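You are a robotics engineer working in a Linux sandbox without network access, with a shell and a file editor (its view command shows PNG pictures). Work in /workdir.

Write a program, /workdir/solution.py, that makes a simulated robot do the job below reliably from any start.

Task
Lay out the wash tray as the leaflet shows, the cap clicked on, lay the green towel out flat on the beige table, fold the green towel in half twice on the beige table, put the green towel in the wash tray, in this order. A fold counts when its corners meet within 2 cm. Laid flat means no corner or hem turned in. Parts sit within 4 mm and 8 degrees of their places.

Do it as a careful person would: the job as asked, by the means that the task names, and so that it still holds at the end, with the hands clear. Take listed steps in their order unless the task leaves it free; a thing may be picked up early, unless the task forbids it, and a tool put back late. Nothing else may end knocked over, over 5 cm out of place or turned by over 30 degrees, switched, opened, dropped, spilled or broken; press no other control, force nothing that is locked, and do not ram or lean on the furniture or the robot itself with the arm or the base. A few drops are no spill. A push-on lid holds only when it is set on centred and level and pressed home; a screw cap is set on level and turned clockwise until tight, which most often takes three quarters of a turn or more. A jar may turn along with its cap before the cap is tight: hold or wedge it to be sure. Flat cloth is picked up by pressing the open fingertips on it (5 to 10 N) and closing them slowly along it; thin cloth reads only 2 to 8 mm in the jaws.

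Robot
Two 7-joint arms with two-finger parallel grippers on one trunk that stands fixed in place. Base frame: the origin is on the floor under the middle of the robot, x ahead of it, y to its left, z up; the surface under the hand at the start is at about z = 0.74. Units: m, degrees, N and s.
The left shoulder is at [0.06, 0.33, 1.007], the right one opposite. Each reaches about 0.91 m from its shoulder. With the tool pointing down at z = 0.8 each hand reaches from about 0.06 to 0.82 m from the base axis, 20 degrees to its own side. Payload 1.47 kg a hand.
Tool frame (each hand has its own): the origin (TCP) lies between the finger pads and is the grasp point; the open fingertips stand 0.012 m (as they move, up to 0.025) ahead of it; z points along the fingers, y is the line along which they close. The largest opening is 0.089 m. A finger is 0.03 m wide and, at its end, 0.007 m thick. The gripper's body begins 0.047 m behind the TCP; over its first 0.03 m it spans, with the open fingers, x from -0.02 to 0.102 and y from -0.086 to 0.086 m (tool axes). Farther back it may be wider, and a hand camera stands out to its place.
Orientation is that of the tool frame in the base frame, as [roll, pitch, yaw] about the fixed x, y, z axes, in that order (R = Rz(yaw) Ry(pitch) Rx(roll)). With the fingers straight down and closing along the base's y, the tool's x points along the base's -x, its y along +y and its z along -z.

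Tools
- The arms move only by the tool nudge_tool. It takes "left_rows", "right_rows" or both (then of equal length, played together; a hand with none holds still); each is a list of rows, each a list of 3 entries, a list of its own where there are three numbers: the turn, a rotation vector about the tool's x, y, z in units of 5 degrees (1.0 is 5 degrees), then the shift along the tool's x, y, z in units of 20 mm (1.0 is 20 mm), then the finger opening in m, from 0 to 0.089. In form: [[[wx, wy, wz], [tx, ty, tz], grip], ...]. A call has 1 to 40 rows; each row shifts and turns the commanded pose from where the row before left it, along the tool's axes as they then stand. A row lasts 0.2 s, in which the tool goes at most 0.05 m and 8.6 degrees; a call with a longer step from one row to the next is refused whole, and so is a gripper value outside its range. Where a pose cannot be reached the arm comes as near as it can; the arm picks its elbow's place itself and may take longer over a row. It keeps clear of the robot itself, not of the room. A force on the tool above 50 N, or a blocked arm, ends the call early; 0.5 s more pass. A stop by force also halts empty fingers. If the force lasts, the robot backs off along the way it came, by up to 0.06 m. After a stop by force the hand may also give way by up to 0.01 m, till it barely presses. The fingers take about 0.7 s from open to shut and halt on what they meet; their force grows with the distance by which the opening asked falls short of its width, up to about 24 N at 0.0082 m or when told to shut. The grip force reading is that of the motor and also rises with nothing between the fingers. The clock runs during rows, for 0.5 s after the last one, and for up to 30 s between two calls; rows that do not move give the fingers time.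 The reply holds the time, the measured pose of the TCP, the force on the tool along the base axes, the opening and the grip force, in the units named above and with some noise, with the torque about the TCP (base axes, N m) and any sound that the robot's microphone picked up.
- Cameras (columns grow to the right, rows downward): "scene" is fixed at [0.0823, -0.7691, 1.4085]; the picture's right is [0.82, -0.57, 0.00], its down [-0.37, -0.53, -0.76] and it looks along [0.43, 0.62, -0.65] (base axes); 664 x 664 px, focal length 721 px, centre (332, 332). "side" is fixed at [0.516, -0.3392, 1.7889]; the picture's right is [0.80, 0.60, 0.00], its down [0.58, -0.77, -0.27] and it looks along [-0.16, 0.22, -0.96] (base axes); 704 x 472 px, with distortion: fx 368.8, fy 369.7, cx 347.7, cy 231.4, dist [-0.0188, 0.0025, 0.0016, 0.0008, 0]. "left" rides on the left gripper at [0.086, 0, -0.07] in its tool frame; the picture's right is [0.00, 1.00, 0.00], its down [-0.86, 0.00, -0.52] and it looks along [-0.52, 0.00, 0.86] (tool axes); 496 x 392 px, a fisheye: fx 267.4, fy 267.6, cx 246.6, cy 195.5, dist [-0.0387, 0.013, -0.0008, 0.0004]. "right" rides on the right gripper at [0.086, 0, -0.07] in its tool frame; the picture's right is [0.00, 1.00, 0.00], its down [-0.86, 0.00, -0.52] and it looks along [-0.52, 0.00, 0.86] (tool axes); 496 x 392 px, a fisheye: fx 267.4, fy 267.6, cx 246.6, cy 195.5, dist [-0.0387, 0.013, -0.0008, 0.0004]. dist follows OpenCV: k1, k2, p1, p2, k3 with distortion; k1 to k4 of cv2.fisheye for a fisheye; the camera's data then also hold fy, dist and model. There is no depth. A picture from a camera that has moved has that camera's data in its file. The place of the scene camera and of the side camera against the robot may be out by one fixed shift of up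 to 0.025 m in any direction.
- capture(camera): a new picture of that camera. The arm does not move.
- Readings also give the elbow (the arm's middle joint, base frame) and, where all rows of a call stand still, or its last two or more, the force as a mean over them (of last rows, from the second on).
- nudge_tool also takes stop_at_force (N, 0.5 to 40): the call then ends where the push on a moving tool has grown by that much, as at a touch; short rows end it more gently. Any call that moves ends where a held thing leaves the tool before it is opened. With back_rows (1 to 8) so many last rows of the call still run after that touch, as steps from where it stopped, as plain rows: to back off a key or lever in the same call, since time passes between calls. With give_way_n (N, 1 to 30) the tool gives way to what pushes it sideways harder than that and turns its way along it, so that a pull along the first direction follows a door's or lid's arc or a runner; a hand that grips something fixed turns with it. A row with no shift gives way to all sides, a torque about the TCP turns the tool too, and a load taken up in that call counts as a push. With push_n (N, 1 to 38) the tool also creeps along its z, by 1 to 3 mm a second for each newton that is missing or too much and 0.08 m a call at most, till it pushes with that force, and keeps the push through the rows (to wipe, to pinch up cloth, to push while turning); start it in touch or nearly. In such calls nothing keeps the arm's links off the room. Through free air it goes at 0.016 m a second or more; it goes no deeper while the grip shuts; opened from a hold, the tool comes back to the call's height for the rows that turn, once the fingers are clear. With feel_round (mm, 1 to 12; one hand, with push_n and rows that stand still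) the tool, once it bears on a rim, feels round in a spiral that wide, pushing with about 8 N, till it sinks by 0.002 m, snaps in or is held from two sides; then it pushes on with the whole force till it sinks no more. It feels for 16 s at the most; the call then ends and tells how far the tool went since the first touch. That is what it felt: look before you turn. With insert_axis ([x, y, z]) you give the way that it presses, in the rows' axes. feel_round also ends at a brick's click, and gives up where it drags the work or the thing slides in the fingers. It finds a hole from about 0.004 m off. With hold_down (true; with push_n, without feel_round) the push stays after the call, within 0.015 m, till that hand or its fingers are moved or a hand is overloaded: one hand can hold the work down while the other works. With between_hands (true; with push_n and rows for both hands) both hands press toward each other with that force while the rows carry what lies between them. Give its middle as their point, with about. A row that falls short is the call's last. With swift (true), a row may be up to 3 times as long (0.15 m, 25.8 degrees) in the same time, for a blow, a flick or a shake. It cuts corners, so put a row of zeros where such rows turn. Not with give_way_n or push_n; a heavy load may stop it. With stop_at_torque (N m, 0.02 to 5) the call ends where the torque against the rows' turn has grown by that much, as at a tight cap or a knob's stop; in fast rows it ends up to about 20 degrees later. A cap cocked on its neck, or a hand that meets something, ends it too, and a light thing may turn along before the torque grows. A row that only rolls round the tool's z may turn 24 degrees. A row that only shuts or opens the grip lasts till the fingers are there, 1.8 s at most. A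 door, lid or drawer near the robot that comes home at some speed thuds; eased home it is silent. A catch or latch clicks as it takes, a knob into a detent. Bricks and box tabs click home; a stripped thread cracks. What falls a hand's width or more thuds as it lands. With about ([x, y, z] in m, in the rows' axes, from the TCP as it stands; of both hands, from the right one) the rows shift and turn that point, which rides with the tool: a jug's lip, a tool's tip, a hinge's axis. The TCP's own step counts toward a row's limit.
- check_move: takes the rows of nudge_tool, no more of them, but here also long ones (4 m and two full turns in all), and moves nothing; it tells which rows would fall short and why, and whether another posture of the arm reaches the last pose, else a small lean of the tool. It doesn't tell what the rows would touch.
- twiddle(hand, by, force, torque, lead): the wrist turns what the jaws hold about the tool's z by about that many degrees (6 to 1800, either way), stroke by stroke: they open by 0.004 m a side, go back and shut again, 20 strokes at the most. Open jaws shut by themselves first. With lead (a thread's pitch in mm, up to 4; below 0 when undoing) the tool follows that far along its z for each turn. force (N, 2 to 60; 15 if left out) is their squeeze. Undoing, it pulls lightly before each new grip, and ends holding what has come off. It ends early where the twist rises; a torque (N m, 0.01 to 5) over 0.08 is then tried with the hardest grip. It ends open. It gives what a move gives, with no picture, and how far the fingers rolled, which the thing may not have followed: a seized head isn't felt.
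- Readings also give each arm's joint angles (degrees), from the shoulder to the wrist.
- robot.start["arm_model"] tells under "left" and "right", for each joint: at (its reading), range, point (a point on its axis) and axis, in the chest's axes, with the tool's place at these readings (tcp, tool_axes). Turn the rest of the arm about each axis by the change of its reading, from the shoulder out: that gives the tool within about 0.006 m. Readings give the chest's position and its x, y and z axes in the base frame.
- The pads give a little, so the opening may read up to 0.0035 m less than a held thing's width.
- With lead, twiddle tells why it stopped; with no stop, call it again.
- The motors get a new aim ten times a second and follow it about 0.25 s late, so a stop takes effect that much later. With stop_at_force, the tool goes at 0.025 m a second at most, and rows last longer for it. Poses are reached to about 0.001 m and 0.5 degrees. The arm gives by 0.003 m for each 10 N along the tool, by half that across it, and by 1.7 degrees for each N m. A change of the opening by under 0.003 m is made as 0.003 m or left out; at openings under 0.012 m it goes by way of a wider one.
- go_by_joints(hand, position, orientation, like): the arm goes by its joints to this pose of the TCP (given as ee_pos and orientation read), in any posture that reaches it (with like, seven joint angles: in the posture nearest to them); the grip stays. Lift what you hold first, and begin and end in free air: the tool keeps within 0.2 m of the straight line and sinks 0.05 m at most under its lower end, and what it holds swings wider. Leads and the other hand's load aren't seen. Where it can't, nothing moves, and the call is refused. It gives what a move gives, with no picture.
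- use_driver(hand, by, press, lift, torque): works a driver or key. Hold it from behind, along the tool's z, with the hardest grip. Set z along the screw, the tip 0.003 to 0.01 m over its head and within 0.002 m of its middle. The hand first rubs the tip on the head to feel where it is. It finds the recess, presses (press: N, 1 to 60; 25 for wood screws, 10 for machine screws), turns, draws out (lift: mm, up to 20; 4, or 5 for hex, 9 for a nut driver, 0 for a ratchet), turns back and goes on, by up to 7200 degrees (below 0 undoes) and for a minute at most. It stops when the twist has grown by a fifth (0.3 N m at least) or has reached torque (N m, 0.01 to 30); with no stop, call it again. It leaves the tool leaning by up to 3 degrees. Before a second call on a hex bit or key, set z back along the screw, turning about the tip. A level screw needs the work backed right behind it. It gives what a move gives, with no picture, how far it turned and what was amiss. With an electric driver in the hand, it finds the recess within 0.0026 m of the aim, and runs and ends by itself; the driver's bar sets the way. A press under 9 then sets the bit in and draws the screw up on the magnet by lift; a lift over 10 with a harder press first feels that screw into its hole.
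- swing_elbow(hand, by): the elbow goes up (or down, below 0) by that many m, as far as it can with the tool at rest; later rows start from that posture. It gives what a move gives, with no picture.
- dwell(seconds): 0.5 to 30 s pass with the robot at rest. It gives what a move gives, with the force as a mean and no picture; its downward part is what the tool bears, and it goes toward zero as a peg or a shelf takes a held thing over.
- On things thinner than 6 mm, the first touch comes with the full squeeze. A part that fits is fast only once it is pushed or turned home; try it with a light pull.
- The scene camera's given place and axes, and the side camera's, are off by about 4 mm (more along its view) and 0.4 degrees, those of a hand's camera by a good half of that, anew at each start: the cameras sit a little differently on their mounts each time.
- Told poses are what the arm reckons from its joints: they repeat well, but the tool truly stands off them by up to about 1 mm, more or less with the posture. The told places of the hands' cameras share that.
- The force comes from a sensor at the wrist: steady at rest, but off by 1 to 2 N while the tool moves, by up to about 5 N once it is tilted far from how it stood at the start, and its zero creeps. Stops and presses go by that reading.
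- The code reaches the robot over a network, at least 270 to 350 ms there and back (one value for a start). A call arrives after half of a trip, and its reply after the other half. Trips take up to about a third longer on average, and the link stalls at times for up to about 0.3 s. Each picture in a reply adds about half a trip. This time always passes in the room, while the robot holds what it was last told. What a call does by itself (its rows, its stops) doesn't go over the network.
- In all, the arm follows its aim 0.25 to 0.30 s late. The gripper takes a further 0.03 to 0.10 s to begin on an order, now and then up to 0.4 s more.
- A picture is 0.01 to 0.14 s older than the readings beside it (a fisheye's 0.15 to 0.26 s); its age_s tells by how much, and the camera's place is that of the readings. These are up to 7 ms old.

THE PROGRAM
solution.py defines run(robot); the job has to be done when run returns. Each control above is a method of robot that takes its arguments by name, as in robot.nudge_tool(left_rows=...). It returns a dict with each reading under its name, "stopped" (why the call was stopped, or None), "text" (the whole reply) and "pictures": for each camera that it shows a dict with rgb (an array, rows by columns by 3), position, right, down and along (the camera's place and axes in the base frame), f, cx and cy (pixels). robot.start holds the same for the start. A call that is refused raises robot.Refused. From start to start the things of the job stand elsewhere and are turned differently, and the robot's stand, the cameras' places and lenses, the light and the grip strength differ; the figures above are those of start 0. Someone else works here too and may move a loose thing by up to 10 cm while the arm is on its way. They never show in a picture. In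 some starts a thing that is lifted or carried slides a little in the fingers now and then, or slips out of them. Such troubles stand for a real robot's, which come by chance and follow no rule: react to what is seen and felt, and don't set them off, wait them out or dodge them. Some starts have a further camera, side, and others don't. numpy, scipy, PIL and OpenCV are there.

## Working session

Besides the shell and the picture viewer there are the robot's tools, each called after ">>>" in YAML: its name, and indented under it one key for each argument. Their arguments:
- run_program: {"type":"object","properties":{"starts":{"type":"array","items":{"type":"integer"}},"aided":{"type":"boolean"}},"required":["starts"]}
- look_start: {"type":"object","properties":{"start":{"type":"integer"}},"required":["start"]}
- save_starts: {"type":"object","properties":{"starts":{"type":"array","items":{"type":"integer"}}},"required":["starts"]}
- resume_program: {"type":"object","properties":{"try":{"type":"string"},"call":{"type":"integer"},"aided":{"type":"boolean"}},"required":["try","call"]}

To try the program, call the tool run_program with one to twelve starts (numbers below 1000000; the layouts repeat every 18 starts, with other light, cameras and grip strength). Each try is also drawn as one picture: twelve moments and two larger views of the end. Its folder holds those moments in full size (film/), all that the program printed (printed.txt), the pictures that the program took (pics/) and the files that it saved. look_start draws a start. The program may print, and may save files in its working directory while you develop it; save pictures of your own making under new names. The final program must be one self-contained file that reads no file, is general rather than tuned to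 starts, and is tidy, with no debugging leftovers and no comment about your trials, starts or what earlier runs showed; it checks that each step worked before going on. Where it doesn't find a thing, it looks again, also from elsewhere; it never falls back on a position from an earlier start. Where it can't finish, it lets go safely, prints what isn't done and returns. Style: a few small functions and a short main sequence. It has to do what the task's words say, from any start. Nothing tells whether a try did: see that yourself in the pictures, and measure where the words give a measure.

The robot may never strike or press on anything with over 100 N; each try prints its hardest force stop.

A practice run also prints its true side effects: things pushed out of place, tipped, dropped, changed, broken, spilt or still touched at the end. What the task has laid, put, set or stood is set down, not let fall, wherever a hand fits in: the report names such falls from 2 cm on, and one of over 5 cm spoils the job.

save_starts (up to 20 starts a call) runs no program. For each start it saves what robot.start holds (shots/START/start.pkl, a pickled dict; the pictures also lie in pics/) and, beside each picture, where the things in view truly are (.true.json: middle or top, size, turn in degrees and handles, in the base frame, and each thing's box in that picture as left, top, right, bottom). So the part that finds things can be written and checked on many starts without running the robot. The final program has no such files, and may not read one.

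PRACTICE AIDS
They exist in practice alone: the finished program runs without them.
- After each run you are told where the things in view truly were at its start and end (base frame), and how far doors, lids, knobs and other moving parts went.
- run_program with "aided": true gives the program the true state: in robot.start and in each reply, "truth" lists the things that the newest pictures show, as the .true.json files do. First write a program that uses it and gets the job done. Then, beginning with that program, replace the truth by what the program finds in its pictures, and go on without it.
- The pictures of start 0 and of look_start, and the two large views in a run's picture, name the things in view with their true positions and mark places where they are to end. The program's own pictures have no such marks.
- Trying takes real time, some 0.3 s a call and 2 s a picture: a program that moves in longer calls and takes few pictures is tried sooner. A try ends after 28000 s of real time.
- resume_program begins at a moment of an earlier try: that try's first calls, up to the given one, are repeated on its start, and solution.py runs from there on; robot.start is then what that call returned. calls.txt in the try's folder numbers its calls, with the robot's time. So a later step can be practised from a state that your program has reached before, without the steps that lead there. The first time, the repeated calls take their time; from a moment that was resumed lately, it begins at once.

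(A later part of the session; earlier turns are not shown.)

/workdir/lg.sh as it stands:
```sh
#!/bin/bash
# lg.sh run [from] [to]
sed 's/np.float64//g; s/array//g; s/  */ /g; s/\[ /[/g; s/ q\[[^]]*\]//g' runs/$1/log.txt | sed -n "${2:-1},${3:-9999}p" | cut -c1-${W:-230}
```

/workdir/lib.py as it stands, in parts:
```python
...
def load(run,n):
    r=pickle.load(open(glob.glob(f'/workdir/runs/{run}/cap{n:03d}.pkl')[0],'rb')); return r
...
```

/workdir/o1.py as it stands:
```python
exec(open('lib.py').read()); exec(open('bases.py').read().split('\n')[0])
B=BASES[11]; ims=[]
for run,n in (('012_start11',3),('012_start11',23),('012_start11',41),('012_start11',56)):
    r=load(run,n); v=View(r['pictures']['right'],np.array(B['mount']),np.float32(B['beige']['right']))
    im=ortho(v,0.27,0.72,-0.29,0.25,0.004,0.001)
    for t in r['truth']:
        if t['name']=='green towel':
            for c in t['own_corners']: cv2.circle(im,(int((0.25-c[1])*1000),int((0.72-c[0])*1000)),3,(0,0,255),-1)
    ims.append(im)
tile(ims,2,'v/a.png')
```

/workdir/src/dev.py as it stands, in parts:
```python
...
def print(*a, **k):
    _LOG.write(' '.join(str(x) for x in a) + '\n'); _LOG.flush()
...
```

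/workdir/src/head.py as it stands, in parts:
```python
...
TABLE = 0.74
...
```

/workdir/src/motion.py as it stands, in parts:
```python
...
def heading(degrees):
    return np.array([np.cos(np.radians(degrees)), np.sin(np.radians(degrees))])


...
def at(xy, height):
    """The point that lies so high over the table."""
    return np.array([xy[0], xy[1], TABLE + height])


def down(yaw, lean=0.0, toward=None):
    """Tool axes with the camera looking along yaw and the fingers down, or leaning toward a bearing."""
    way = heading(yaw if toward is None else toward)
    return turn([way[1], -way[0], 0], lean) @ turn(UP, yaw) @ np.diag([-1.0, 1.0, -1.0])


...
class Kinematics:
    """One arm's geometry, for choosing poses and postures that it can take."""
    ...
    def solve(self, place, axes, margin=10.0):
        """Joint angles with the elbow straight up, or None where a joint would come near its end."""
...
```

View /workdir/runs/013_start0/film.png

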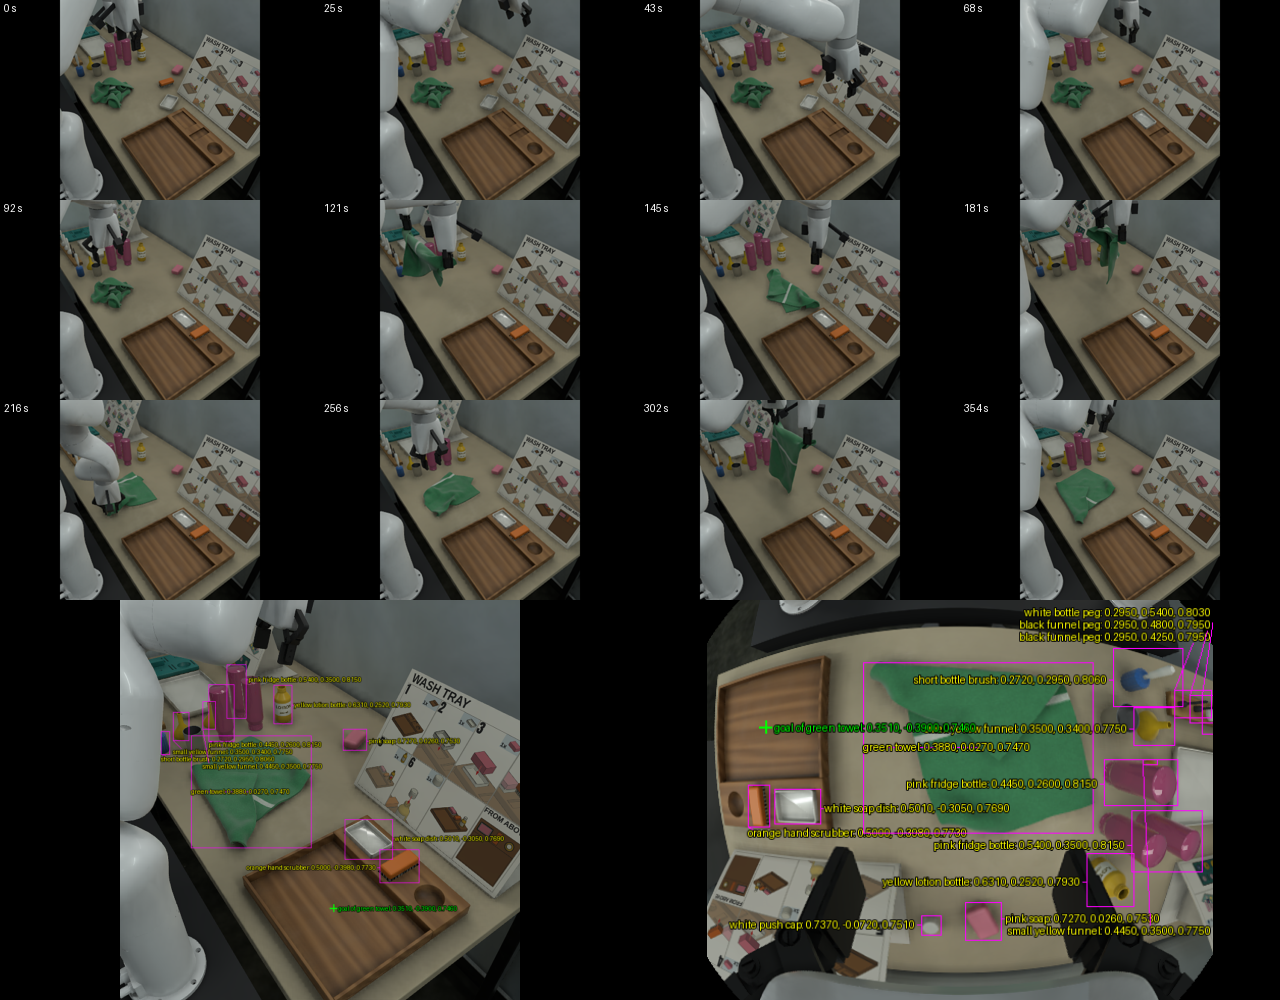

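```bash
cd /workdir; for s in 2 3 4 12 17; do echo == $s; W=210 ./lg.sh 013_start$s | awk '/RESULT heap/{f=1} f{print} /RESULT laid/{exit}' | grep -v "go_by\|capture" | awk '/TRUE towel/{t=$0; next} {if(t!="" && ($0 ~ /2.5|dwell|RESULT/ || prev ~ /push_n.*g[0-9]\.|left the/)) print t; t=""; print; prev=$0}' | head -24; done; which gcc g++ cc clang tcc; python3 -c "import mujoco" ; python3 -c "import numba"
```

```text
== 2
RESULT heap [[8, 413], [-40, 316], [-47, 510], [113, 385]] z [3. 11. 3. 4.] d01,12,23,30,02,13 [108, 194, 203, 108, 112, 168] 0.816 0.24
lay {'right': (([0.356, -0.074]), (-100.75472685033316)), 'left': (([0.509, -0.004]), (-51.22563774496053))} {'left': (0, ([0.4965, 0.0116]), (128.77436225503948), (101.22563774496052), (0.011961594412237736)),
 #37 74.2 (3.1) nudge r [0.3607, -0.054, 0.8006] F[0.3, 0.1, 0.7] g40.3/0 
 #38 76.7 (6.8) nudge {'stop_at_force': 3} r [0.3606, -0.0537, 0.7699] F[-0.4, -0.2, 2.6] g40.3/0 STOP
 #39 78.0 (4.0) nudge {'push_n': 7} r [0.36, -0.0544, 0.7689] F[0.0, -0.27, 4.18] g40.9/0 
 #40 85.5 (25.7) nudge {'push_n': 7} r [0.3603, -0.054, 0.7691] F[-1.36, -0.36, 7.1] g8.7/9 
 TRUE towel [[0.407, 0.019, 0.743], [0.36, -0.071, 0.742], [0.345, 0.12, 0.743], [0.509, -0.004, 0.744]] 0.816 0.24 
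 #42 91.5 (7.4) nudge l [0.4974, 0.0126, 0.7997] F[-0.2, 0.1, 0.1] g40.0/0 
 #43 94.1 (9.0) nudge {'stop_at_force': 3} l [0.4979, 0.0111, 0.7681] F[0.0, 0.0, 1.9] g40.3/0 STOP
 #44 95.4 (6.1) nudge {'push_n': 7} l [0.4979, 0.0111, 0.7674] F[-0.21, 0.13, 4.27] g40.3/0 
 #45 103.4 (34.3) nudge {'push_n': 7} l [0.4985, 0.0108, 0.7683] F[-0.37, -0.06, 7.15] g6.7/3 
 TRUE towel [[0.408, 0.019, 0.743], [0.36, -0.071, 0.743], [0.368, 0.105, 0.743], [0.521, -0.005, 0.742]] 0.81 0.23 
 #46 104.8 (7.1) nudge l [0.4973, 0.0124, 0.8418] F[0.1, -0.1, -0.1] g0.0/12 r [0.3602, -0.0538, 0.8449] F[-0.2, 0.0, 0.2] g8.4/9 STOP stopped in row 3 (left hand): the held thing left the tool; the commanded p
 TRUE towel [[0.373, -0.069, 0.746], [0.359, -0.071, 0.818], [0.363, 0.11, 0.743], [0.529, 0.004, 0.745]] 0.864 0.26 
 #47 113.7 (36.6) nudge {'stop_at_force': 2.5} l [0.3988, 0.1286, 0.9704] F[0.3, -0.3, 0.1] g0.0/12 r [0.3409, -0.1726, 0.9685] F[-0.4, 0.0, -0.1] g8.4/8 
 TRUE towel [[0.338, -0.119, 0.824], [0.34, -0.19, 0.942], [0.284, 0.022, 0.747], [0.505, -0.048, 0.745]] 0.988 0.27 
 #48 120.4 (23.8) nudge {'stop_at_force': 2.5} l [0.3273, 0.2123, 1.0632] F[0.2, -0.3, 0.0] g0.0/12 r [0.3277, -0.2588, 1.0583] F[-0.3, 0.1, 0.0] g8.4/9 
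 TRUE towel [[0.336, -0.203, 0.912], [0.327, -0.276, 1.032], [0.258, -0.242, 0.763], [0.447, -0.127, 0.743]] 1.077 0.13 
 #49 121.8 (4.5) dwell {'seconds': 0.5} 
tension [-0.5 0.26 0.08]
span 0.47072554636433317
 #51 129.1 (26.6) nudge l [0.531, 0.1623, 0.7686] F[0.1, -0.1, 0.2] g0.0/12 r [0.5321, -0.2075, 0.7707] F[-1.3, -0.5, 3.5] g8.1/7 heard: thud
 #52 131.6 (10.0) nudge l [0.5305, 0.1627, 0.7685] F[-0.05, -0.04, 0.1] g44.7/0 r [0.5309, -0.2081, 0.7697] F[-0.17, -0.12, 1.08] g45.2/0 
 #53 133.9 (7.4) nudge l [0.5298, 0.1636, 1.0079] F[-0.2, 0.2, -0.8] g44.7/0 r [0.5297, -0.2071, 1.0091] F[0.0, 0.0, -0.2] g45.2/0 
== 3
RESULT heap [[-36, 411], [-79, 320], [-34, 545], [73, 389]] z [3. 9. 6. 3.] d01,12,23,30,02,13 [100, 229, 189, 111, 134, 167] 0.805 0.25
lay {'right': (([0.316, -0.07 ]), (-98.32367402976311)), 'left': (([0.468, -0.001]), (-44.696486965549184))} {'left': (0, ([0.4538, 0.0131]), (135.30351303445082), (94.69648696554918), (0.011475031244523537)), 
 #37 74.1 (3.5) nudge r [0.318, -0.0505, 0.7996] F[0.1, 0.0, -0.1] g39.5/0 
 #38 76.5 (6.4) nudge {'stop_at_force': 3} r [0.3191, -0.0496, 0.7729] F[-0.4, 0.0, 1.7] g39.5/0 STOP
 #39 77.9 (3.9) nudge {'push_n': 7} r [0.3194, -0.0498, 0.7713] F[-0.37, 0.29, 3.21] g39.9/0 
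 #40 80.7 (11.5) nudge {'push_n': 7} r [0.3207, -0.0494, 0.7711] F[0.92, -1.0, 7.25] g8.8/28 
 TRUE towel [[0.358, 0.023, 0.743], [0.318, -0.074, 0.748], [0.361, 0.155, 0.746], [0.468, -0.001, 0.743]] 0.805 0.25 
 #42 86.9 (8.3) nudge l [0.4532, 0.0134, 0.7993] F[0.0, -0.2, 0.1] g39.5/0 
 #43 89.4 (10.6) nudge {'stop_at_force': 3} l [0.4544, 0.0125, 0.7709] F[-0.1, -0.3, 2.2] g39.5/0 STOP
 #44 90.7 (5.3) nudge {'push_n': 7} l [0.4545, 0.0126, 0.7701] F[-0.49, 0.0, 4.11] g39.5/1 
 #45 97.8 (39.0) nudge {'push_n': 7} l [0.4548, 0.011, 0.7707] F[-0.91, -0.69, 7.11] g8.4/10 
 TRUE towel [[0.36, 0.021, 0.743], [0.318, -0.074, 0.749], [0.36, 0.159, 0.747], [0.47, -0.004, 0.746]] 0.802 0.24 
 #46 101.4 (23.5) nudge l [0.324, 0.0522, 1.0571] F[0.2, 0.1, -0.3] g5.6/3 r [0.3248, -0.0956, 1.0593] F[-0.2, -0.1, -0.8] g8.0/28 
 TRUE towel [[0.267, -0.088, 0.932], [0.345, -0.108, 1.036], [0.192, 0.027, 0.877], [0.345, 0.06, 1.031]] 1.08 0.18 
 #47 107.8 (34.3) nudge {'stop_at_force': 2.5} l [0.3235, 0.176, 1.0592] F[0.3, -1.7, -0.4] g5.9/4 r [0.3269, -0.2219, 1.0595] F[0.1, 1.3, -0.4] g8.0/28 STOP
 TRUE towel [[0.289, -0.175, 0.912], [0.347, -0.235, 1.037], [0.234, 0.041, 0.916], [0.338, 0.181, 1.026]] 1.082 0.2 
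 #48 109.1 (7.5) dwell {'seconds': 0.5} 
tension [-0.29 2.99 -0.06]
span 0.39830322619833247
 #50 114.5 (26.1) nudge l [0.5306, 0.1634, 0.7695] F[-0.6, -0.2, 3.6] g3.2/28 r [0.5313, -0.2084, 0.7718] F[-2.1, -0.1, 6.9] g7.7/27 heard: thud
 #51 118.2 (13.3) nudge l [0.5307, 0.1636, 0.7702] F[0.15, -0.1, 0.3] g45.1/0 r [0.5319, -0.2086, 0.7718] F[-0.24, -0.18, 0.41] g45.1/0 
 #52 120.5 (6.3) nudge l [0.5282, 0.1642, 1.0074] F[0.3, -0.1, -0.2] g45.1/0 r [0.528, -0.2075, 1.008] F[-0.5, -0.2, -0.1] g45.1/0 
 #55 129.3 (1.3) nudge r [0.4652, -0.0196, 1.0803] F[0.5, -0.4, -0.1] g88.6/0 
RESULT laid [[-3, 219], [136, 148], [-40, 443], [137, 574]] z [3. 3. 8. 14.] d01,12,23,30,02,13 [156, 343, 220, 381, 227, 426] 0.779 0.5
== 4
RESULT heap [[-48, 393], [-113, 306], [-67, 476], [68, 357]] z [3. 11. 3. 9.] d01,12,23,30,02,13 [108, 176, 180, 121, 85, 188] 0.803 0.27
lay {'right': (([0.383, -0.134]), (-110.59453802492554)), 'left': (([0.564, -0.083]), (-53.95334611512474))} {'left': (25, ([0.5493, -0.0628]), (81.04665388487527), (103.95334611512473), (0.02243465018580488)),
 #52 111.9 (2.6) nudge r [0.3905, -0.1147, 0.799] F[0.0, 0.5, -0.4] g39.4/0 
 #53 114.3 (6.0) nudge {'stop_at_force': 3} r [0.3905, -0.115, 0.7693] F[0.2, 0.4, 1.6] g39.4/0 STOP
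 #54 115.6 (3.1) nudge {'push_n': 7} r [0.3909, -0.1148, 0.7679] F[-0.53, -0.37, 4.74] g40.1/0 
 #55 123.1 (24.5) nudge {'push_n': 7} r [0.3913, -0.1138, 0.7684] F[-1.46, 0.59, 6.88] g8.5/14 
 TRUE towel [[0.452, -0.054, 0.743], [0.383, -0.135, 0.745], [0.428, 0.036, 0.743], [0.564, -0.083, 0.749]] 0.801 0.27 
 #57 128.2 (7.5) nudge l [0.5492, -0.0631, 0.8002] F[-0.2, 0.0, 0.1] g40.8/0 
 TRUE towel [[0.452, -0.054, 0.743], [0.383, -0.135, 0.745], [0.428, 0.036, 0.743], [0.563, -0.083, 0.748]] 0.801 0.27 
 #58 130.6 (8.6) nudge {'stop_at_force': 3} l [0.5505, -0.0633, 0.771] F[-0.1, -0.1, 2.5] g40.8/0 STOP
 #59 131.9 (5.5) nudge {'push_n': 7} l [0.5509, -0.0633, 0.7701] F[0.14, 0.06, 3.91] g40.8/0 
 #60 134.5 (11.3) nudge {'push_n': 7} l [0.5502, -0.0637, 0.7705] F[-1.69, 0.55, 6.72] g2.0/26 
 TRUE towel [[0.453, -0.054, 0.743], [0.383, -0.135, 0.745], [0.422, 0.034, 0.743], [0.57, -0.072, 0.743]] 0.798 0.27 
 #61 137.4 (13.5) nudge l [0.4238, -0.0022, 1.0225] F[-0.2, 0.3, 0.4] g0.0/21 r [0.3749, -0.1523, 1.0252] F[-0.1, 0.7, -0.2] g7.1/11 STOP stopped in row 11 (left hand): the held thing left the tool; the command
 TRUE towel [[0.324, -0.144, 0.891], [0.386, -0.171, 1.001], [0.297, -0.13, 0.732], [0.42, 0.044, 0.743]] 1.045 0.26 
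 #62 145.4 (26.4) nudge {'stop_at_force': 2.5} l [0.3737, 0.162, 1.0613] F[-0.2, -0.1, 0.3] g0.0/21 r [0.3745, -0.3072, 1.0608] F[0.1, 0.4, -0.4] g7.1/10 
 TRUE towel [[0.334, -0.299, 0.924], [0.386, -0.326, 1.037], [0.334, -0.297, 0.767], [0.433, -0.149, 0.743]] 1.08 0.2 
 #63 146.8 (4.2) dwell {'seconds': 0.5} 
tension [0.17 0.57 -0.64]
span 0.4689012049462018
 TRUE towel [[0.336, -0.298, 0.922], [0.386, -0.326, 1.037], [0.337, -0.295, 0.766], [0.433, -0.149, 0.743]] 1.08 0.2 
 #65 152.5 (21.0) nudge l [0.6052, 0.1112, 0.7691] F[0.2, -0.1, 0.5] g0.0/21 r [0.6078, -0.2566, 0.7717] F[-1.6, 0.7, 4.8] g7.1/10 
 #66 155.9 (9.8) nudge l [0.6046, 0.1109, 0.7686] F[-0.37, -0.18, 0.18] g44.9/0 r [0.6084, -0.2564, 0.7729] F[-0.1, 0.37, 0.44] g44.5/0 
 TRUE towel [[0.508, -0.293, 0.752], [0.63, -0.264, 0.76], [0.282, -0.3, 0.726], [0.447, -0.154, 0.743]] 0.794 0.36 
== 12
RESULT heap [[-21, 380], [-82, 295], [-61, 506], [84, 346]] z [3. 14. 3. 7.] d01,12,23,30,02,13 [105, 212, 215, 110, 132, 173] 0.813 0.25
lay {'right': (([0.364, 0.004]), (-112.32695643351664)), 'left': (([0.53 , 0.055]), (-52.909735058033554))} {'left': (25, ([0.5149, 0.0749]), (82.09026494196644), (102.90973505803356), (0.02539110116570665)), '
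 #46 96.8 (3.3) nudge r [0.3712, 0.0234, 0.8013] F[-0.2, 0.1, 0.4] g39.5/0 
 TRUE towel [[0.425, 0.089, 0.743], [0.364, 0.005, 0.755], [0.385, 0.215, 0.743], [0.53, 0.055, 0.747]] 0.813 0.25 
 #47 99.4 (6.8) nudge {'stop_at_force': 3} r [0.3711, 0.0225, 0.7688] F[0.0, 0.0, 1.4] g39.5/0 STOP
 #48 101.0 (4.6) nudge {'push_n': 7} r [0.3717, 0.023, 0.7672] F[-0.44, -0.85, 3.69] g40.0/0 
 TRUE towel [[0.425, 0.089, 0.743], [0.359, 0.006, 0.748], [0.385, 0.215, 0.743], [0.53, 0.055, 0.747]] 0.813 0.25 
 #49 104.8 (15.4) nudge {'push_n': 7} r [0.3723, 0.0245, 0.7679] F[-1.04, 0.29, 6.87] g8.3/28 
 TRUE towel [[0.425, 0.087, 0.743], [0.361, 0.005, 0.747], [0.385, 0.215, 0.743], [0.53, 0.055, 0.747]] 0.813 0.24 
 #51 111.4 (9.7) nudge l [0.5147, 0.0741, 0.8] F[-0.1, 0.1, 0.4] g40.8/0 
 #52 113.7 (8.6) nudge {'stop_at_force': 3} l [0.5159, 0.0736, 0.7769] F[0.3, -0.3, 2.4] g40.0/0 STOP
 #53 115.2 (6.0) nudge {'push_n': 7} l [0.5153, 0.0737, 0.7755] F[0.28, -0.27, 3.69] g40.3/0 
 #54 123.2 (37.2) nudge {'push_n': 7} l [0.5154, 0.0732, 0.7757] F[-1.53, 0.07, 6.97] g1.3/1 
 TRUE towel [[0.441, 0.081, 0.743], [0.361, 0.006, 0.747], [0.421, 0.202, 0.743], [0.555, 0.057, 0.751]] 0.809 0.25 
 #55 125.0 (8.6) nudge l [0.5152, 0.0743, 0.8503] F[0.1, -0.4, 0.6] g0.0/23 r [0.3725, 0.025, 0.8529] F[-0.2, -0.2, 0.2] g8.3/28 STOP stopped in row 3 (left hand): the held thing left the tool; the commanded po
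 TRUE towel [[0.42, 0.052, 0.743], [0.361, 0.006, 0.832], [0.36, 0.227, 0.745], [0.549, 0.069, 0.748]] 0.862 0.31 
 #56 133.9 (34.0) nudge {'stop_at_force': 2.5} l [0.4105, 0.2017, 0.965] F[-0.1, -0.3, -0.3] g0.0/23 r [0.3497, -0.0736, 0.9653] F[-0.1, -0.2, -0.3] g8.3/28 
 TRUE towel [[0.368, -0.047, 0.83], [0.339, -0.093, 0.944], [0.305, 0.141, 0.746], [0.531, 0.026, 0.76]] 0.974 0.32 
 #57 141.8 (27.5) nudge {'stop_at_force': 2.5} l [0.3223, 0.3105, 1.0626] F[-0.4, -0.1, -0.1] g0.0/22 r [0.3293, -0.1575, 1.061] F[-0.2, 0.0, -0.3] g8.3/28 
 TRUE towel [[0.357, -0.138, 0.926], [0.318, -0.177, 1.04], [0.269, -0.137, 0.753], [0.471, -0.092, 0.743]] 1.07 0.19 
 #58 143.2 (4.5) dwell {'seconds': 0.5} 
tension [0.11 0.01 -0.26]
span 0.4678558324954387
 #60 150.8 (33.0) nudge l [0.5545, 0.2619, 0.7689] F[-0.1, -0.2, 0.1] g0.0/22 r [0.5587, -0.1075, 0.7735] F[-2.8, -0.7, 8.9] g7.5/27 
== 17
RESULT heap [[-71, 398], [-140, 328], [-52, 515], [41, 342]] z [3. 11. 3. 4.] d01,12,23,30,02,13 [99, 207, 196, 125, 118, 181] 0.814 0.26
lay {'right': (([0.254, 0.036]), (-104.08616354199862)), 'left': (([0.435, 0.051]), (-64.65000936210761))} {'left': (25, ([0.4243, 0.0736]), (-19.65000936210761), (114.6500093621076), (0.015895579008331155)), '
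 #51 108.8 (2.5) nudge r [0.2592, 0.0545, 0.8009] F[0.2, 0.0, -0.2] g39.1/0 
 #52 111.2 (7.3) nudge {'stop_at_force': 3} r [0.2588, 0.0555, 0.7735] F[-0.4, 0.0, 1.1] g39.6/0 STOP
 #53 112.4 (3.7) nudge {'push_n': 7} r [0.259, 0.056, 0.771] F[-0.26, -0.51, 3.26] g39.6/1 
 #54 116.3 (13.1) nudge {'push_n': 7} r [0.2605, 0.0563, 0.7727] F[0.79, -1.09, 7.88] g8.9/24 
 TRUE towel [[0.321, 0.105, 0.743], [0.256, 0.035, 0.753], [0.342, 0.224, 0.743], [0.435, 0.051, 0.744]] 0.814 0.25 
 #56 121.0 (10.9) nudge l [0.4238, 0.0734, 0.7998] F[0.1, -0.2, -0.6] g39.1/0 
 #57 123.6 (10.9) nudge {'stop_at_force': 3} l [0.4247, 0.0735, 0.7688] F[0.4, -0.3, 1.6] g39.1/0 STOP
 #58 124.9 (8.0) nudge {'push_n': 7} l [0.4249, 0.0732, 0.7677] F[-0.91, 0.08, 4.76] g39.1/1 
 #59 133.2 (48.3) nudge {'push_n': 7} l [0.4263, 0.0729, 0.768] F[-0.12, 0.04, 7.07] g6.7/7 
 TRUE towel [[0.321, 0.105, 0.743], [0.257, 0.036, 0.755], [0.347, 0.226, 0.743], [0.441, 0.065, 0.742]] 0.812 0.24 
 #60 137.1 (21.0) nudge l [0.3232, 0.1595, 1.0575] F[0.5, -0.2, -0.9] g5.5/5 r [0.3241, -0.008, 1.058] F[-0.5, -0.1, -0.5] g6.7/18 
 TRUE towel [[0.363, -0.047, 0.889], [0.346, -0.014, 1.036], [0.197, 0.123, 0.849], [0.332, 0.175, 1.031]] 1.077 0.23 
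 #61 143.3 (25.7) nudge {'stop_at_force': 2.5} l [0.3232, 0.28, 1.0601] F[0.3, -2.2, -0.6] g5.5/5 r [0.3254, -0.1261, 1.0606] F[-0.3, 2.0, -0.5] g7.2/19 STOP
 TRUE towel [[0.323, -0.046, 0.901], [0.347, -0.132, 1.038], [0.256, 0.118, 0.877], [0.332, 0.296, 1.033]] 1.079 0.24 
 #62 144.7 (4.8) dwell {'seconds': 0.5} 
tension [-0.63 4.28 -0.03]
span 0.40590587578895676
 #64 150.1 (22.6) nudge l [0.5305, 0.2608, 0.7692] F[-1.0, -0.2, 4.4] g5.5/5 r [0.5303, -0.1077, 0.7722] F[-2.2, 0.7, 6.8] g6.7/18 
 #65 153.8 (14.9) nudge l [0.5299, 0.2606, 0.7676] F[0.64, -0.05, 1.66] g45.1/0 r [0.5311, -0.1066, 0.7733] F[-0.31, 0.13, 0.38] g44.9/0 
 #66 156.1 (7.1) nudge l [0.5289, 0.2605, 1.0082] F[0.2, -0.2, -0.8] g45.1/0 r [0.5268, -0.1082, 1.0081] F[-0.5, 0.3, -0.7] g44.9/0 
 #69 162.6 (1.5) nudge r [0.4638, 0.0786, 1.0796] F[-0.4, 0.1, -0.2] g88.8/0 
RESULT laid [[0, 228], [147, 168], [-74, 433], [143, 554]] z [3. 10. 7. 3.] d01,12,23,30,02,13 [158, 345, 248, 355, 218, 386] 0.789 0.51which: no gcc in (/usr/local/sbin:/usr/local/bin:/usr/sbin:/usr/bin:/sbin:/bin)
which: no g++ in (/usr/local/sbin:/usr/local/bin:/usr/sbin:/usr/bin:/sbin:/bin)
which: no cc in (/usr/local/sbin:/usr/local/bin:/usr/sbin:/usr/bin:/sbin:/bin)
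which: no clang in (/usr/local/sbin:/usr/local/bin:/usr/sbin:/usr/bin:/sbin:/bin)
which: no tcc in (/usr/local/sbin:/usr/local/bin:/usr/sbin:/usr/bin:/sbin:/bin)
Traceback (most recent call last):
  File "<string>", line 1, in <module>
    import numba
ModuleNotFoundError: No module named 'numba'
```

```bash
cd /workdir; sed -n 38,47p runs/013_start2/calls.txt | cut -c1-900; cat runs/013_start2/printed.txt | head; grep -h "push_n" runs/01*/log.txt | grep -v "g[234][0-9]\.[0-9]/" | sed 's/ q\[[^]]*\]//g' | cut -c1-200
```

```text
38 76.7 s nudge_tool
39 78.0 s nudge_tool
40 85.5 s nudge_tool
41 89.5 s go_by_joints
42 91.5 s nudge_tool
43 94.1 s nudge_tool
44 95.4 s nudge_tool
45 103.4 s nudge_tool
46 104.8 s nudge_tool
47 113.7 s nudge_tool
  #12 397.3 (13.7) nudge {'push_n': 7} r [0.322, -0.0512, 0.7687] F[-1.24, 0.12, 6.89] g7.7/18 
  #18 411.0 (16.0) nudge {'push_n': 7} l [0.4548, 0.0099, 0.7703] F[-0.24, -0.1, 6.91] g4.6/28 
  #12 512.9 (13.5) nudge {'push_n': 7} r [0.3798, -0.0121, 0.7695] F[-0.99, 0.18, 7.05] g9.6/28 
  #18 528.1 (14.4) nudge {'push_n': 7} l [0.5106, 0.0117, 0.7709] F[-0.95, -0.21, 6.62] g4.4/28 
  #12 595.4 (45.7) nudge {'push_n': 7} l [0.4891, 0.0656, 0.7678] F[-0.17, -0.08, 6.95] g5.6/5 r [0.665, -0.2261, 0.7648] F[-3.02, -0.34, 7.25] g6.4/7 
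  #32 643.5 (30.4) nudge {'push_n': 7} l [0.5896, 0.1547, 0.768] F[-1.38, 0.37, 7.02] g4.4/27 r [0.5722, -0.2032, 0.7679] F[-1.59, 0.41, 7.13] g6.4/6 
  #48 678.5 (5.7) nudge {'push_n': 7} l [0.368, 0.15, 0.7703] F[-0.2, -0.93, 7.02] g8.1/19 
  #47 100.2 (11.8) nudge {'push_n': 7} r [0.3197, -0.0557, 0.7694] F[1.03, -0.43, 6.6] g11.2/24 
  #52 112.3 (20.7) nudge {'push_n': 7} l [0.4232, 0.0288, 0.7726] F[-0.75, 0.07, 6.33] g4.5/24 
  #68 163.2 (10.9) nudge {'push_n': 7} r [0.535, -0.1983, 0.7744] F[0.19, 1.14, 6.54] g7.6/20 
  #73 173.8 (9.9) nudge {'push_n': 7} l [0.4584, -0.064, 0.7756] F[-0.77, 0.96, 7.69] g5.9/19 
  #89 219.7 (11.1) nudge {'push_n': 7} r [0.2821, -0.0695, 0.7712] F[1.08, -0.03, 7.85] g6.4/17 
  #94 233.0 (9.9) nudge {'push_n': 7} l [0.2993, 0.0713, 0.7744] F[-0.47, -1.56, 7.32] g6.4/18 
  #110 277.1 (9.8) nudge {'push_n': 7} r [0.3103, -0.0838, 0.77] F[1.1, -0.16, 7.41] g7.3/18 
  #115 295.6 (53.0) nudge {'push_n': 7} l [0.4829, 0.0551, 0.7726] F[-0.3, -0.35, 7.01] g7.6/6 
  #127 326.0 (10.1) nudge {'push_n': 7} r [0.5343, -0.0498, 0.768] F[1.2, -0.3, 5.5] g0.0/15 
  #49 104.8 (15.4) nudge {'push_n': 7} r [0.3723, 0.0245, 0.7679] F[-1.04, 0.29, 6.87] g8.3/28 
  #54 123.2 (37.2) nudge {'push_n': 7} l [0.5154, 0.0732, 0.7757] F[-1.53, 0.07, 6.97] g1.3/1 
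  #71 181.3 (12.0) nudge {'push_n': 7} r [0.2945, -0.1238, 0.7709] F[0.32, 0.19, 7.09] g2.9/28 
  #76 199.0 (25.0) nudge {'push_n': 7} l [0.5694, -0.1011, 0.7682] F[-0.75, -0.17, 7.14] g3.6/27 
  #92 244.8 (10.5) nudge {'push_n': 7} r [0.3084, -0.0653, 0.7683] F[0.84, 0.06, 6.86] g6.8/21 
  #97 260.7 (15.2) nudge {'push_n': 7} l [0.2516, 0.1324, 0.7722] F[-2.07, 0.27, 7.44] g5.7/21 
  #113 308.1 (33.5) nudge {'push_n': 7} r [0.3079, -0.0267, 0.7676] F[1.29, -0.54, 6.96] g8.8/5 
  #118 321.9 (20.9) nudge {'push_n': 7} l [0.3125, 0.1906, 0.7713] F[0.18, 1.23, 7.22] g6.8/21 
  #131 356.6 (10.4) nudge {'push_n': 7} r [0.3084, 0.1817, 0.7735] F[-0.6, 0.9, 5.2] g0.0/22 
  #136 368.8 (12.4) nudge {'push_n': 7} l [0.4981, 0.1123, 0.775] F[-1.0, 1.7, 6.7] g1.6/24 
  #150 405.6 (9.5) nudge {'push_n': 7} r [0.5044, 0.0041, 0.7706] F[1.6, -0.1, 6.1] g8.1/4 
  #155 420.7 (16.7) nudge {'push_n': 7} l [0.5513, 0.0912, 0.7731] F[1.1, 0.1, 8.7] g7.5/20 
  #170 453.9 (12.1) nudge {'push_n': 10} r [0.5288, 0.0535, 0.7698] F[1.9, -0.6, 9.0] g7.3/21  stops so far: 1
  #54 116.3 (13.1) nudge {'push_n': 7} r [0.2605, 0.0563, 0.7727] F[0.79, -1.09, 7.88] g8.9/24 
  #59 133.2 (48.3) nudge {'push_n': 7} l [0.4263, 0.0729, 0.768] F[-0.12, 0.04, 7.07] g6.7/7 
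  #75 175.0 (9.0) nudge {'push_n': 7} r [0.5376, -0.0966, 0.7708] F[0.41, 1.67, 7.1] g12.0/27 
  #80 193.2 (23.8) nudge {'push_n': 7} l [0.3414, 0.1381, 0.768] F[0.51, -0.05, 6.98] g6.0/6 
  #96 232.2 (10.9) nudge {'push_n': 7} r [0.3054, -0.0715, 0.7791] F[0.3, 0.43, 7.64] g9.1/26 
  #101 245.6 (14.0) nudge {'push_n': 7} l [0.3041, 0.2281, 0.7677] F[-0.07, -0.03, 7.23] g4.1/28 
  #117 289.4 (23.8) nudge {'push_n': 7} r [0.3047, -0.0737, 0.7707] F[0.88, -0.16, 7.06] g7.7/14 
  #122 302.2 (17.9) nudge {'push_n': 7} l [0.311, 0.2365, 0.7678] F[0.52, -0.19, 7.05] g4.1/28 
  #134 330.5 (9.8) nudge {'push_n': 7} r [0.4463, -0.0871, 0.769] F[1.3, -0.7, 7.6] g8.9/28 
  #139 340.0 (11.2) nudge {'push_n': 7} l [0.5514, 0.2349, 0.768] F[2.3, -0.9, 5.5] g0.0/11 
  #153 368.7 (9.4) nudge {'push_n': 7} r [0.4324, 0.2367, 0.7698] F[-1.6, 0.5, 8.2] g3.1/27 
  #168 401.4 (8.2) nudge {'push_n': 10} r [0.4422, -0.1023, 0.7931] F[-2.0, -3.1, 10.0] g3.6/10 
  #40 85.5 (25.7) nudge {'push_n': 7} r [0.3603, -0.054, 0.7691] F[-1.36, -0.36, 7.1] g8.7/9 
  #45 103.4 (34.3) nudge {'push_n': 7} l [0.4985, 0.0108, 0.7683] F[-0.37, -0.06, 7.15] g6.7/3 
  #40 80.7 (11.5) nudge {'push_n': 7} r [0.3207, -0.0494, 0.7711] F[0.92, -1.0, 7.25] g8.8/28 
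  #45 97.8 (39.0) nudge {'push_n': 7} l [0.4548, 0.011, 0.7707] F[-0.91, -0.69, 7.11] g8.4/10 
  #61 146.3 (29.6) nudge {'push_n': 7} r [0.5295, -0.2221, 0.7707] F[-1.2, -0.92, 7.01] g5.9/4 
  #66 160.9 (13.3) nudge {'push_n': 7} l [0.3762, 0.0497, 0.7682] F[0.15, -0.03, 6.95] g3.8/26 
  #83 217.0 (26.7) nudge {'push_n': 7} r [0.4448, 0.0732, 0.7717] F[0.51, 0.42, 6.98] g8.4/11 
  #88 236.1 (28.2) nudge {'push_n': 7} l [0.3278, 0.1799, 0.7705] F[0.98, -0.26, 7.08] g0.0/15 
  #105 290.2 (20.4) nudge {'push_n': 7} r [0.3219, -0.2215, 0.7923] F[0.59, -1.72, 7.22] g2.8/27 
  #112 307.1 (12.6) nudge {'push_n': 7} l [0.4107, -0.1599, 0.7644] F[-0.36, 0.69, 7.28] g0.0/0 
  #124 336.9 (10.8) nudge {'push_n': 7} r [0.3088, -0.2099, 0.7679] F[0.9, -0.8, 4.8] g2.8/28 
  #129 347.8 (11.6) nudge {'push_n': 7} l [0.5427, -0.1232, 0.7643] F[2.2, -1.0, 4.4] g0.0/20 
  #55 123.1 (24.5) nudge {'push_n': 7} r [0.3913, -0.1138, 0.7684] F[-1.46, 0.59, 6.88] g8.5/14 
  #60 134.5 (11.3) nudge {'push_n': 7} l [0.5502, -0.0637, 0.7705] F[-1.69, 0.55, 6.72] g2.0/26 
```

```bash
cd /workdir; python3 o1.py && echo ok
```

```text
ok
```

View /workdir/v/a.png

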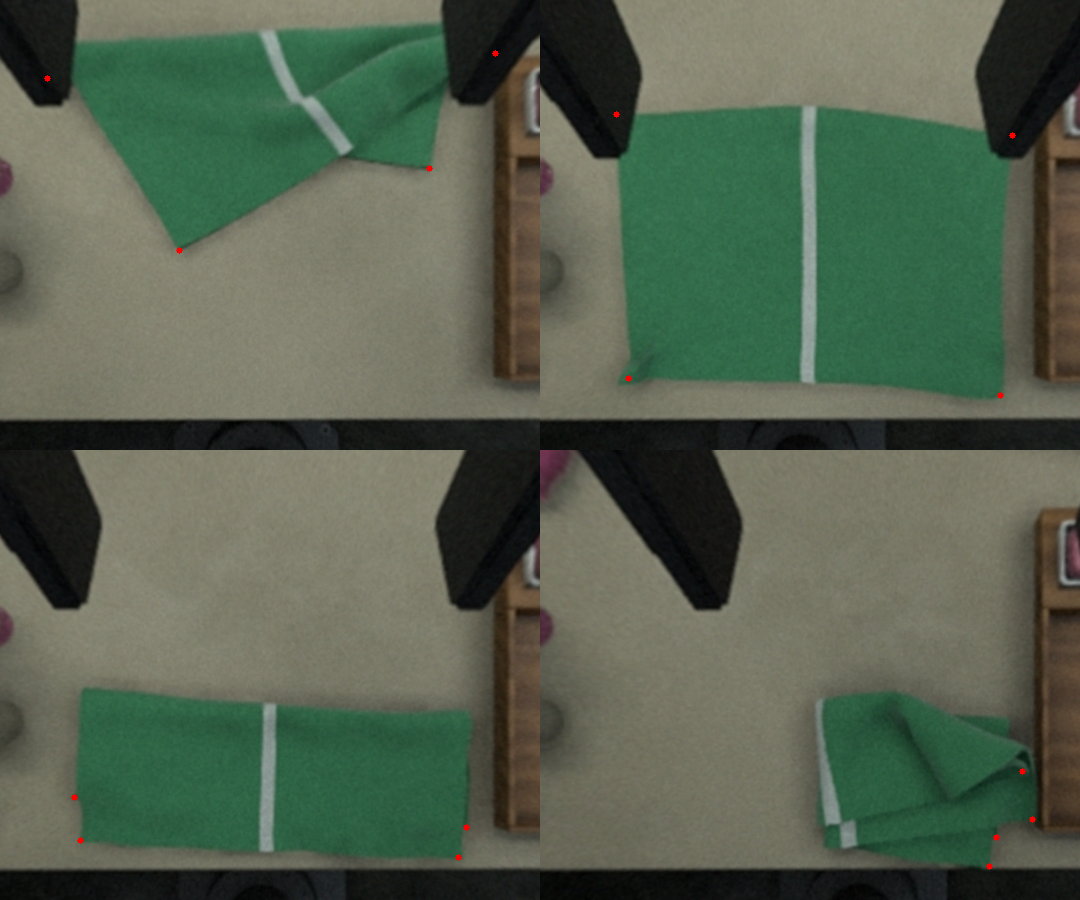

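```bash
cd /workdir; cat > t5.py <<'E'
exec(open('lib.py').read())
import os
S={}
for s in sorted(map(int,os.listdir('shots'))):
    if not os.path.exists(f'shots/{s}/start.pkl'): continue
    T={}
    for f in glob.glob(f'shots/{s}/**/*.true.json',recursive=True):
        j=json.load(open(f))
        for t in (j if isinstance(j,list) else j.get('things',j.get('truth'))):
            if t['name']=='wash tray' and 'centre' in t: tr=np.array(t['centre'])
            T[(t['name'],tuple(t.get('centre') or t.get('top')))]=t
    print(s,tr,end='; ')
    S[s]=(tr,T)
print()
for s in (0,12):
  tr,T=S[s]
  for (n,c),t in sorted(T.items(),key=lambda k:k[0][1][1]):
    p=np.array(c)-[tr[0],tr[1],TABLE]
    if p[1]<0.8: print(s,n,p.round(3),t.get('size'),'top' if 'top' in t else '')
st=pickle.load(open('shots/0/start.pkl','rb')); K=Kinematics(st,'right'); print(K.limits.tolist())
for z in (0.3,0.4,0.52,0.56):
    for lean in (0,15,30,45,60,75):
        ok=[r for r in np.arange(0.1,0.95,0.01) if K.solve(at(K.shoulder[:2]+r*heading(50),z),down(-90,lean,50),margin=5.0) is not None]
        print(z,lean,(round(min(ok),2),round(max(ok),2)) if ok else None,end=' | ')
    print()
E
python3 t5.py
```

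```text
Traceback (most recent call last):
  File "/workdir/t5.py", line 12, in <module>
    print(s,tr,end='; ')
            ^^
NameError: name 'tr' is not defined. Did you mean: 't'?
```

```bash
cd /workdir; ls shots shots/0 shots/0/*; ls pics | head; head -c 700 $(find shots pics -name "*.true.json" | head -1)
```

```text
shots/0/start.pkl

shots:
0
1
10
11
12
13
14
15
16
17
2
3
4
5
6
7
8
9

shots/0:
pics
start.pkl

shots/0/pics:
000_left.json
000_left.png
000_left.true.json
000_right.json
000_right.png
000_right.true.json
000_scene.json
000_scene.png
000_scene.true.json
000_side.json
000_side.png
000_side.true.json
{"time_s": 0.0, "things": [{"name": "white soap dish", "centre": [0.62, -0.194, 0.749], "size": [0.09, 0.058, 0.018], "yaw": -97.0, "tilt": 0, "foot_top_z": [0.74, 0.758], "box": [347, 197, 391, 231]}, {"name": "pink soap", "centre": [0.65, -0.037, 0.753], "size": [0.074, 0.044, 0.026], "yaw": 96.0, "tilt": 0, "foot_top_z": [0.74, 0.766], "box": [283, 214, 318, 244]}, {"name": "orange hand scrubber", "centre": [0.65, 0.084, 0.755], "size": [0.032, 0.076, 0.03], "yaw": 80.0, "tilt": 0, "foot_top_z": [0.74, 0.77], "box": [240, 231, 259, 262]}, {"name": "yellow lotion bottle", "centre": [0.758, 0.059, 0.793], "size": [0.05, 0.05, 0.106], "yaw": 175.0, "tilt": 0, "foot_top_z": [0.74, 0.846], "bo
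```

```bash
cd /workdir; sed -i "s/for t in (j if isinstance(j,list) else j.get('things',j.get('truth'))):/for t in j['things']:/; s/if t\['name'\]=='wash tray' and 'centre' in t: tr=np.array(t\['centre'\])/if t['name']=='wash tray': tr=np.array(t['centre']) if 'centre' in t else np.array(t['top'])+[0.044,0,0]/" t5.py; python3 t5.py
```

```text
0 [ 0.395 -0.39   0.746]; 1 [ 0.395 -0.34   0.754]; 2 [ 0.395 -0.39   0.754]; 3 [ 0.395 -0.39   0.754]; 4 [ 0.495 -0.44   0.754]; 5 [ 0.495 -0.24   0.746]; 6 [ 0.395 -0.34   0.754]; 7 [ 0.495 -0.24   0.746]; 8 [ 0.445 -0.34   0.754]; 9 [ 0.395 -0.39   0.754]; 10 [ 0.445 -0.44   0.746]; 11 [ 0.495 -0.39   0.746]; 12 [ 0.445 -0.29   0.754]; 13 [ 0.395 -0.39   0.754]; 14 [ 0.395 -0.39   0.754]; 15 [ 0.395 -0.34   0.754]; 16 [ 0.395 -0.39   0.754]; 17 [ 0.395 -0.29   0.754]; 
0 wash tray [-0.044  0.     0.006] [0.278, 0.205] top
0 white soap dish [0.133 0.224 0.009] [0.09, 0.058, 0.018] 
0 white push cap [0.342 0.318 0.011] [0.033, 0.033, 0.023] 
0 orange hand scrubber [0.208 0.349 0.015] [0.032, 0.076, 0.03] 
0 pink soap [0.332 0.416 0.013] [0.074, 0.044, 0.026] 
0 green towel [-0.056  0.428  0.026] None 
0 beige table [0.152 0.573 0.   ] [1.515, 0.685] top
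0 steel brush cup [-0.045  0.64   0.03 ] [0.049, 0.049, 0.06] 
0 yellow lotion bottle [0.236 0.642 0.053] [0.05, 0.05, 0.106] 
0 pink fridge bottle [0.05  0.65  0.075] [0.053, 0.053, 0.15] 
0 pink fridge bottle [0.145 0.65  0.075] [0.053, 0.053, 0.15] 
0 short bottle brush [-0.123  0.685  0.066] [0.036, 0.036, 0.132] 
0 small yellow funnel [-0.045  0.73   0.035] [0.058, 0.058, 0.07] 
0 pink fridge bottle [0.145 0.74  0.075] [0.053, 0.053, 0.15] 
0 small yellow funnel [0.05  0.74  0.035] [0.058, 0.058, 0.07] 
12 wash tray [-0.044  0.     0.006] [0.278, 0.205] top
12 wash tray [0.    0.    0.014] [0.29, 0.306, 0.028] 
12 white soap dish [0.093 0.294 0.009] [0.09, 0.058, 0.018] 
12 pink soap [0.235 0.333 0.013] [0.074, 0.044, 0.026] 
12 green towel [-0.019  0.394  0.024] None 
12 yellow lotion bottle [0.23  0.461 0.053] [0.05, 0.05, 0.106] 
12 orange hand scrubber [0.111 0.551 0.015] [0.032, 0.076, 0.03] 
12 white push cap [0.313 0.551 0.011] [0.033, 0.033, 0.023] 
12 beige table [0.152 0.573 0.   ] [1.515, 0.685] top
12 steel brush cup [-0.045  0.64   0.03 ] [0.049, 0.049, 0.06] 
12 pink fridge bottle [0.05  0.65  0.075] [0.053, 0.053, 0.15] 
12 pink fridge bottle [0.145 0.65  0.075] [0.053, 0.053, 0.15] 
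12 short bottle brush [-0.123  0.685  0.066] [0.036, 0.036, 0.132] 
12 small yellow funnel [-0.045  0.73   0.035] [0.058, 0.058, 0.07] 
12 pink fridge bottle [0.145 0.74  0.075] [0.053, 0.053, 0.15] 
12 small yellow funnel [0.05  0.74  0.035] [0.058, 0.058, 0.07] 
[[-175.0, 175.0], [-116.0, 118.0], [-175.0, 175.0], [-3.0, 181.0], [-175.0, 175.0], [-95.0, 178.0], [-175.0, 175.0]]
0.3 0 (np.float64(0.1), np.float64(0.66)) | 0.3 15 (np.float64(0.1), np.float64(0.73)) | 0.3 30 (np.float64(0.1), np.float64(0.8)) | 0.3 45 (np.float64(0.1), np.float64(0.85)) | 0.3 60 (np.float64(0.1), np.float64(0.89)) | 0.3 75 (np.float64(0.1), np.float64(0.9)) | 
0.4 0 (np.float64(0.1), np.float64(0.6)) | 0.4 15 (np.float64(0.1), np.float64(0.68)) | 0.4 30 (np.float64(0.1), np.float64(0.75)) | 0.4 45 (np.float64(0.1), np.float64(0.82)) | 0.4 60 (np.float64(0.1), np.float64(0.87)) | 0.4 75 (np.float64(0.1), np.float64(0.89)) | 
0.52 0 (np.float64(0.1), np.float64(0.48)) | 0.52 15 (np.float64(0.1), np.float64(0.58)) | 0.52 30 (np.float64(0.1), np.float64(0.67)) | 0.52 45 (np.float64(0.1), np.float64(0.75)) | 0.52 60 (np.float64(0.22), np.float64(0.82)) | 0.52 75 (np.float64(0.25), np.float64(0.85)) | 
0.56 0 (np.float64(0.1), np.float64(0.43)) | 0.56 15 (np.float64(0.1), np.float64(0.53)) | 0.56 30 (np.float64(0.1), np.float64(0.63)) | 0.56 45 (np.float64(0.18), np.float64(0.72)) | 0.56 60 (np.float64(0.22), np.float64(0.79)) | 0.56 75 (np.float64(0.25), np.float64(0.84)) | 
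```

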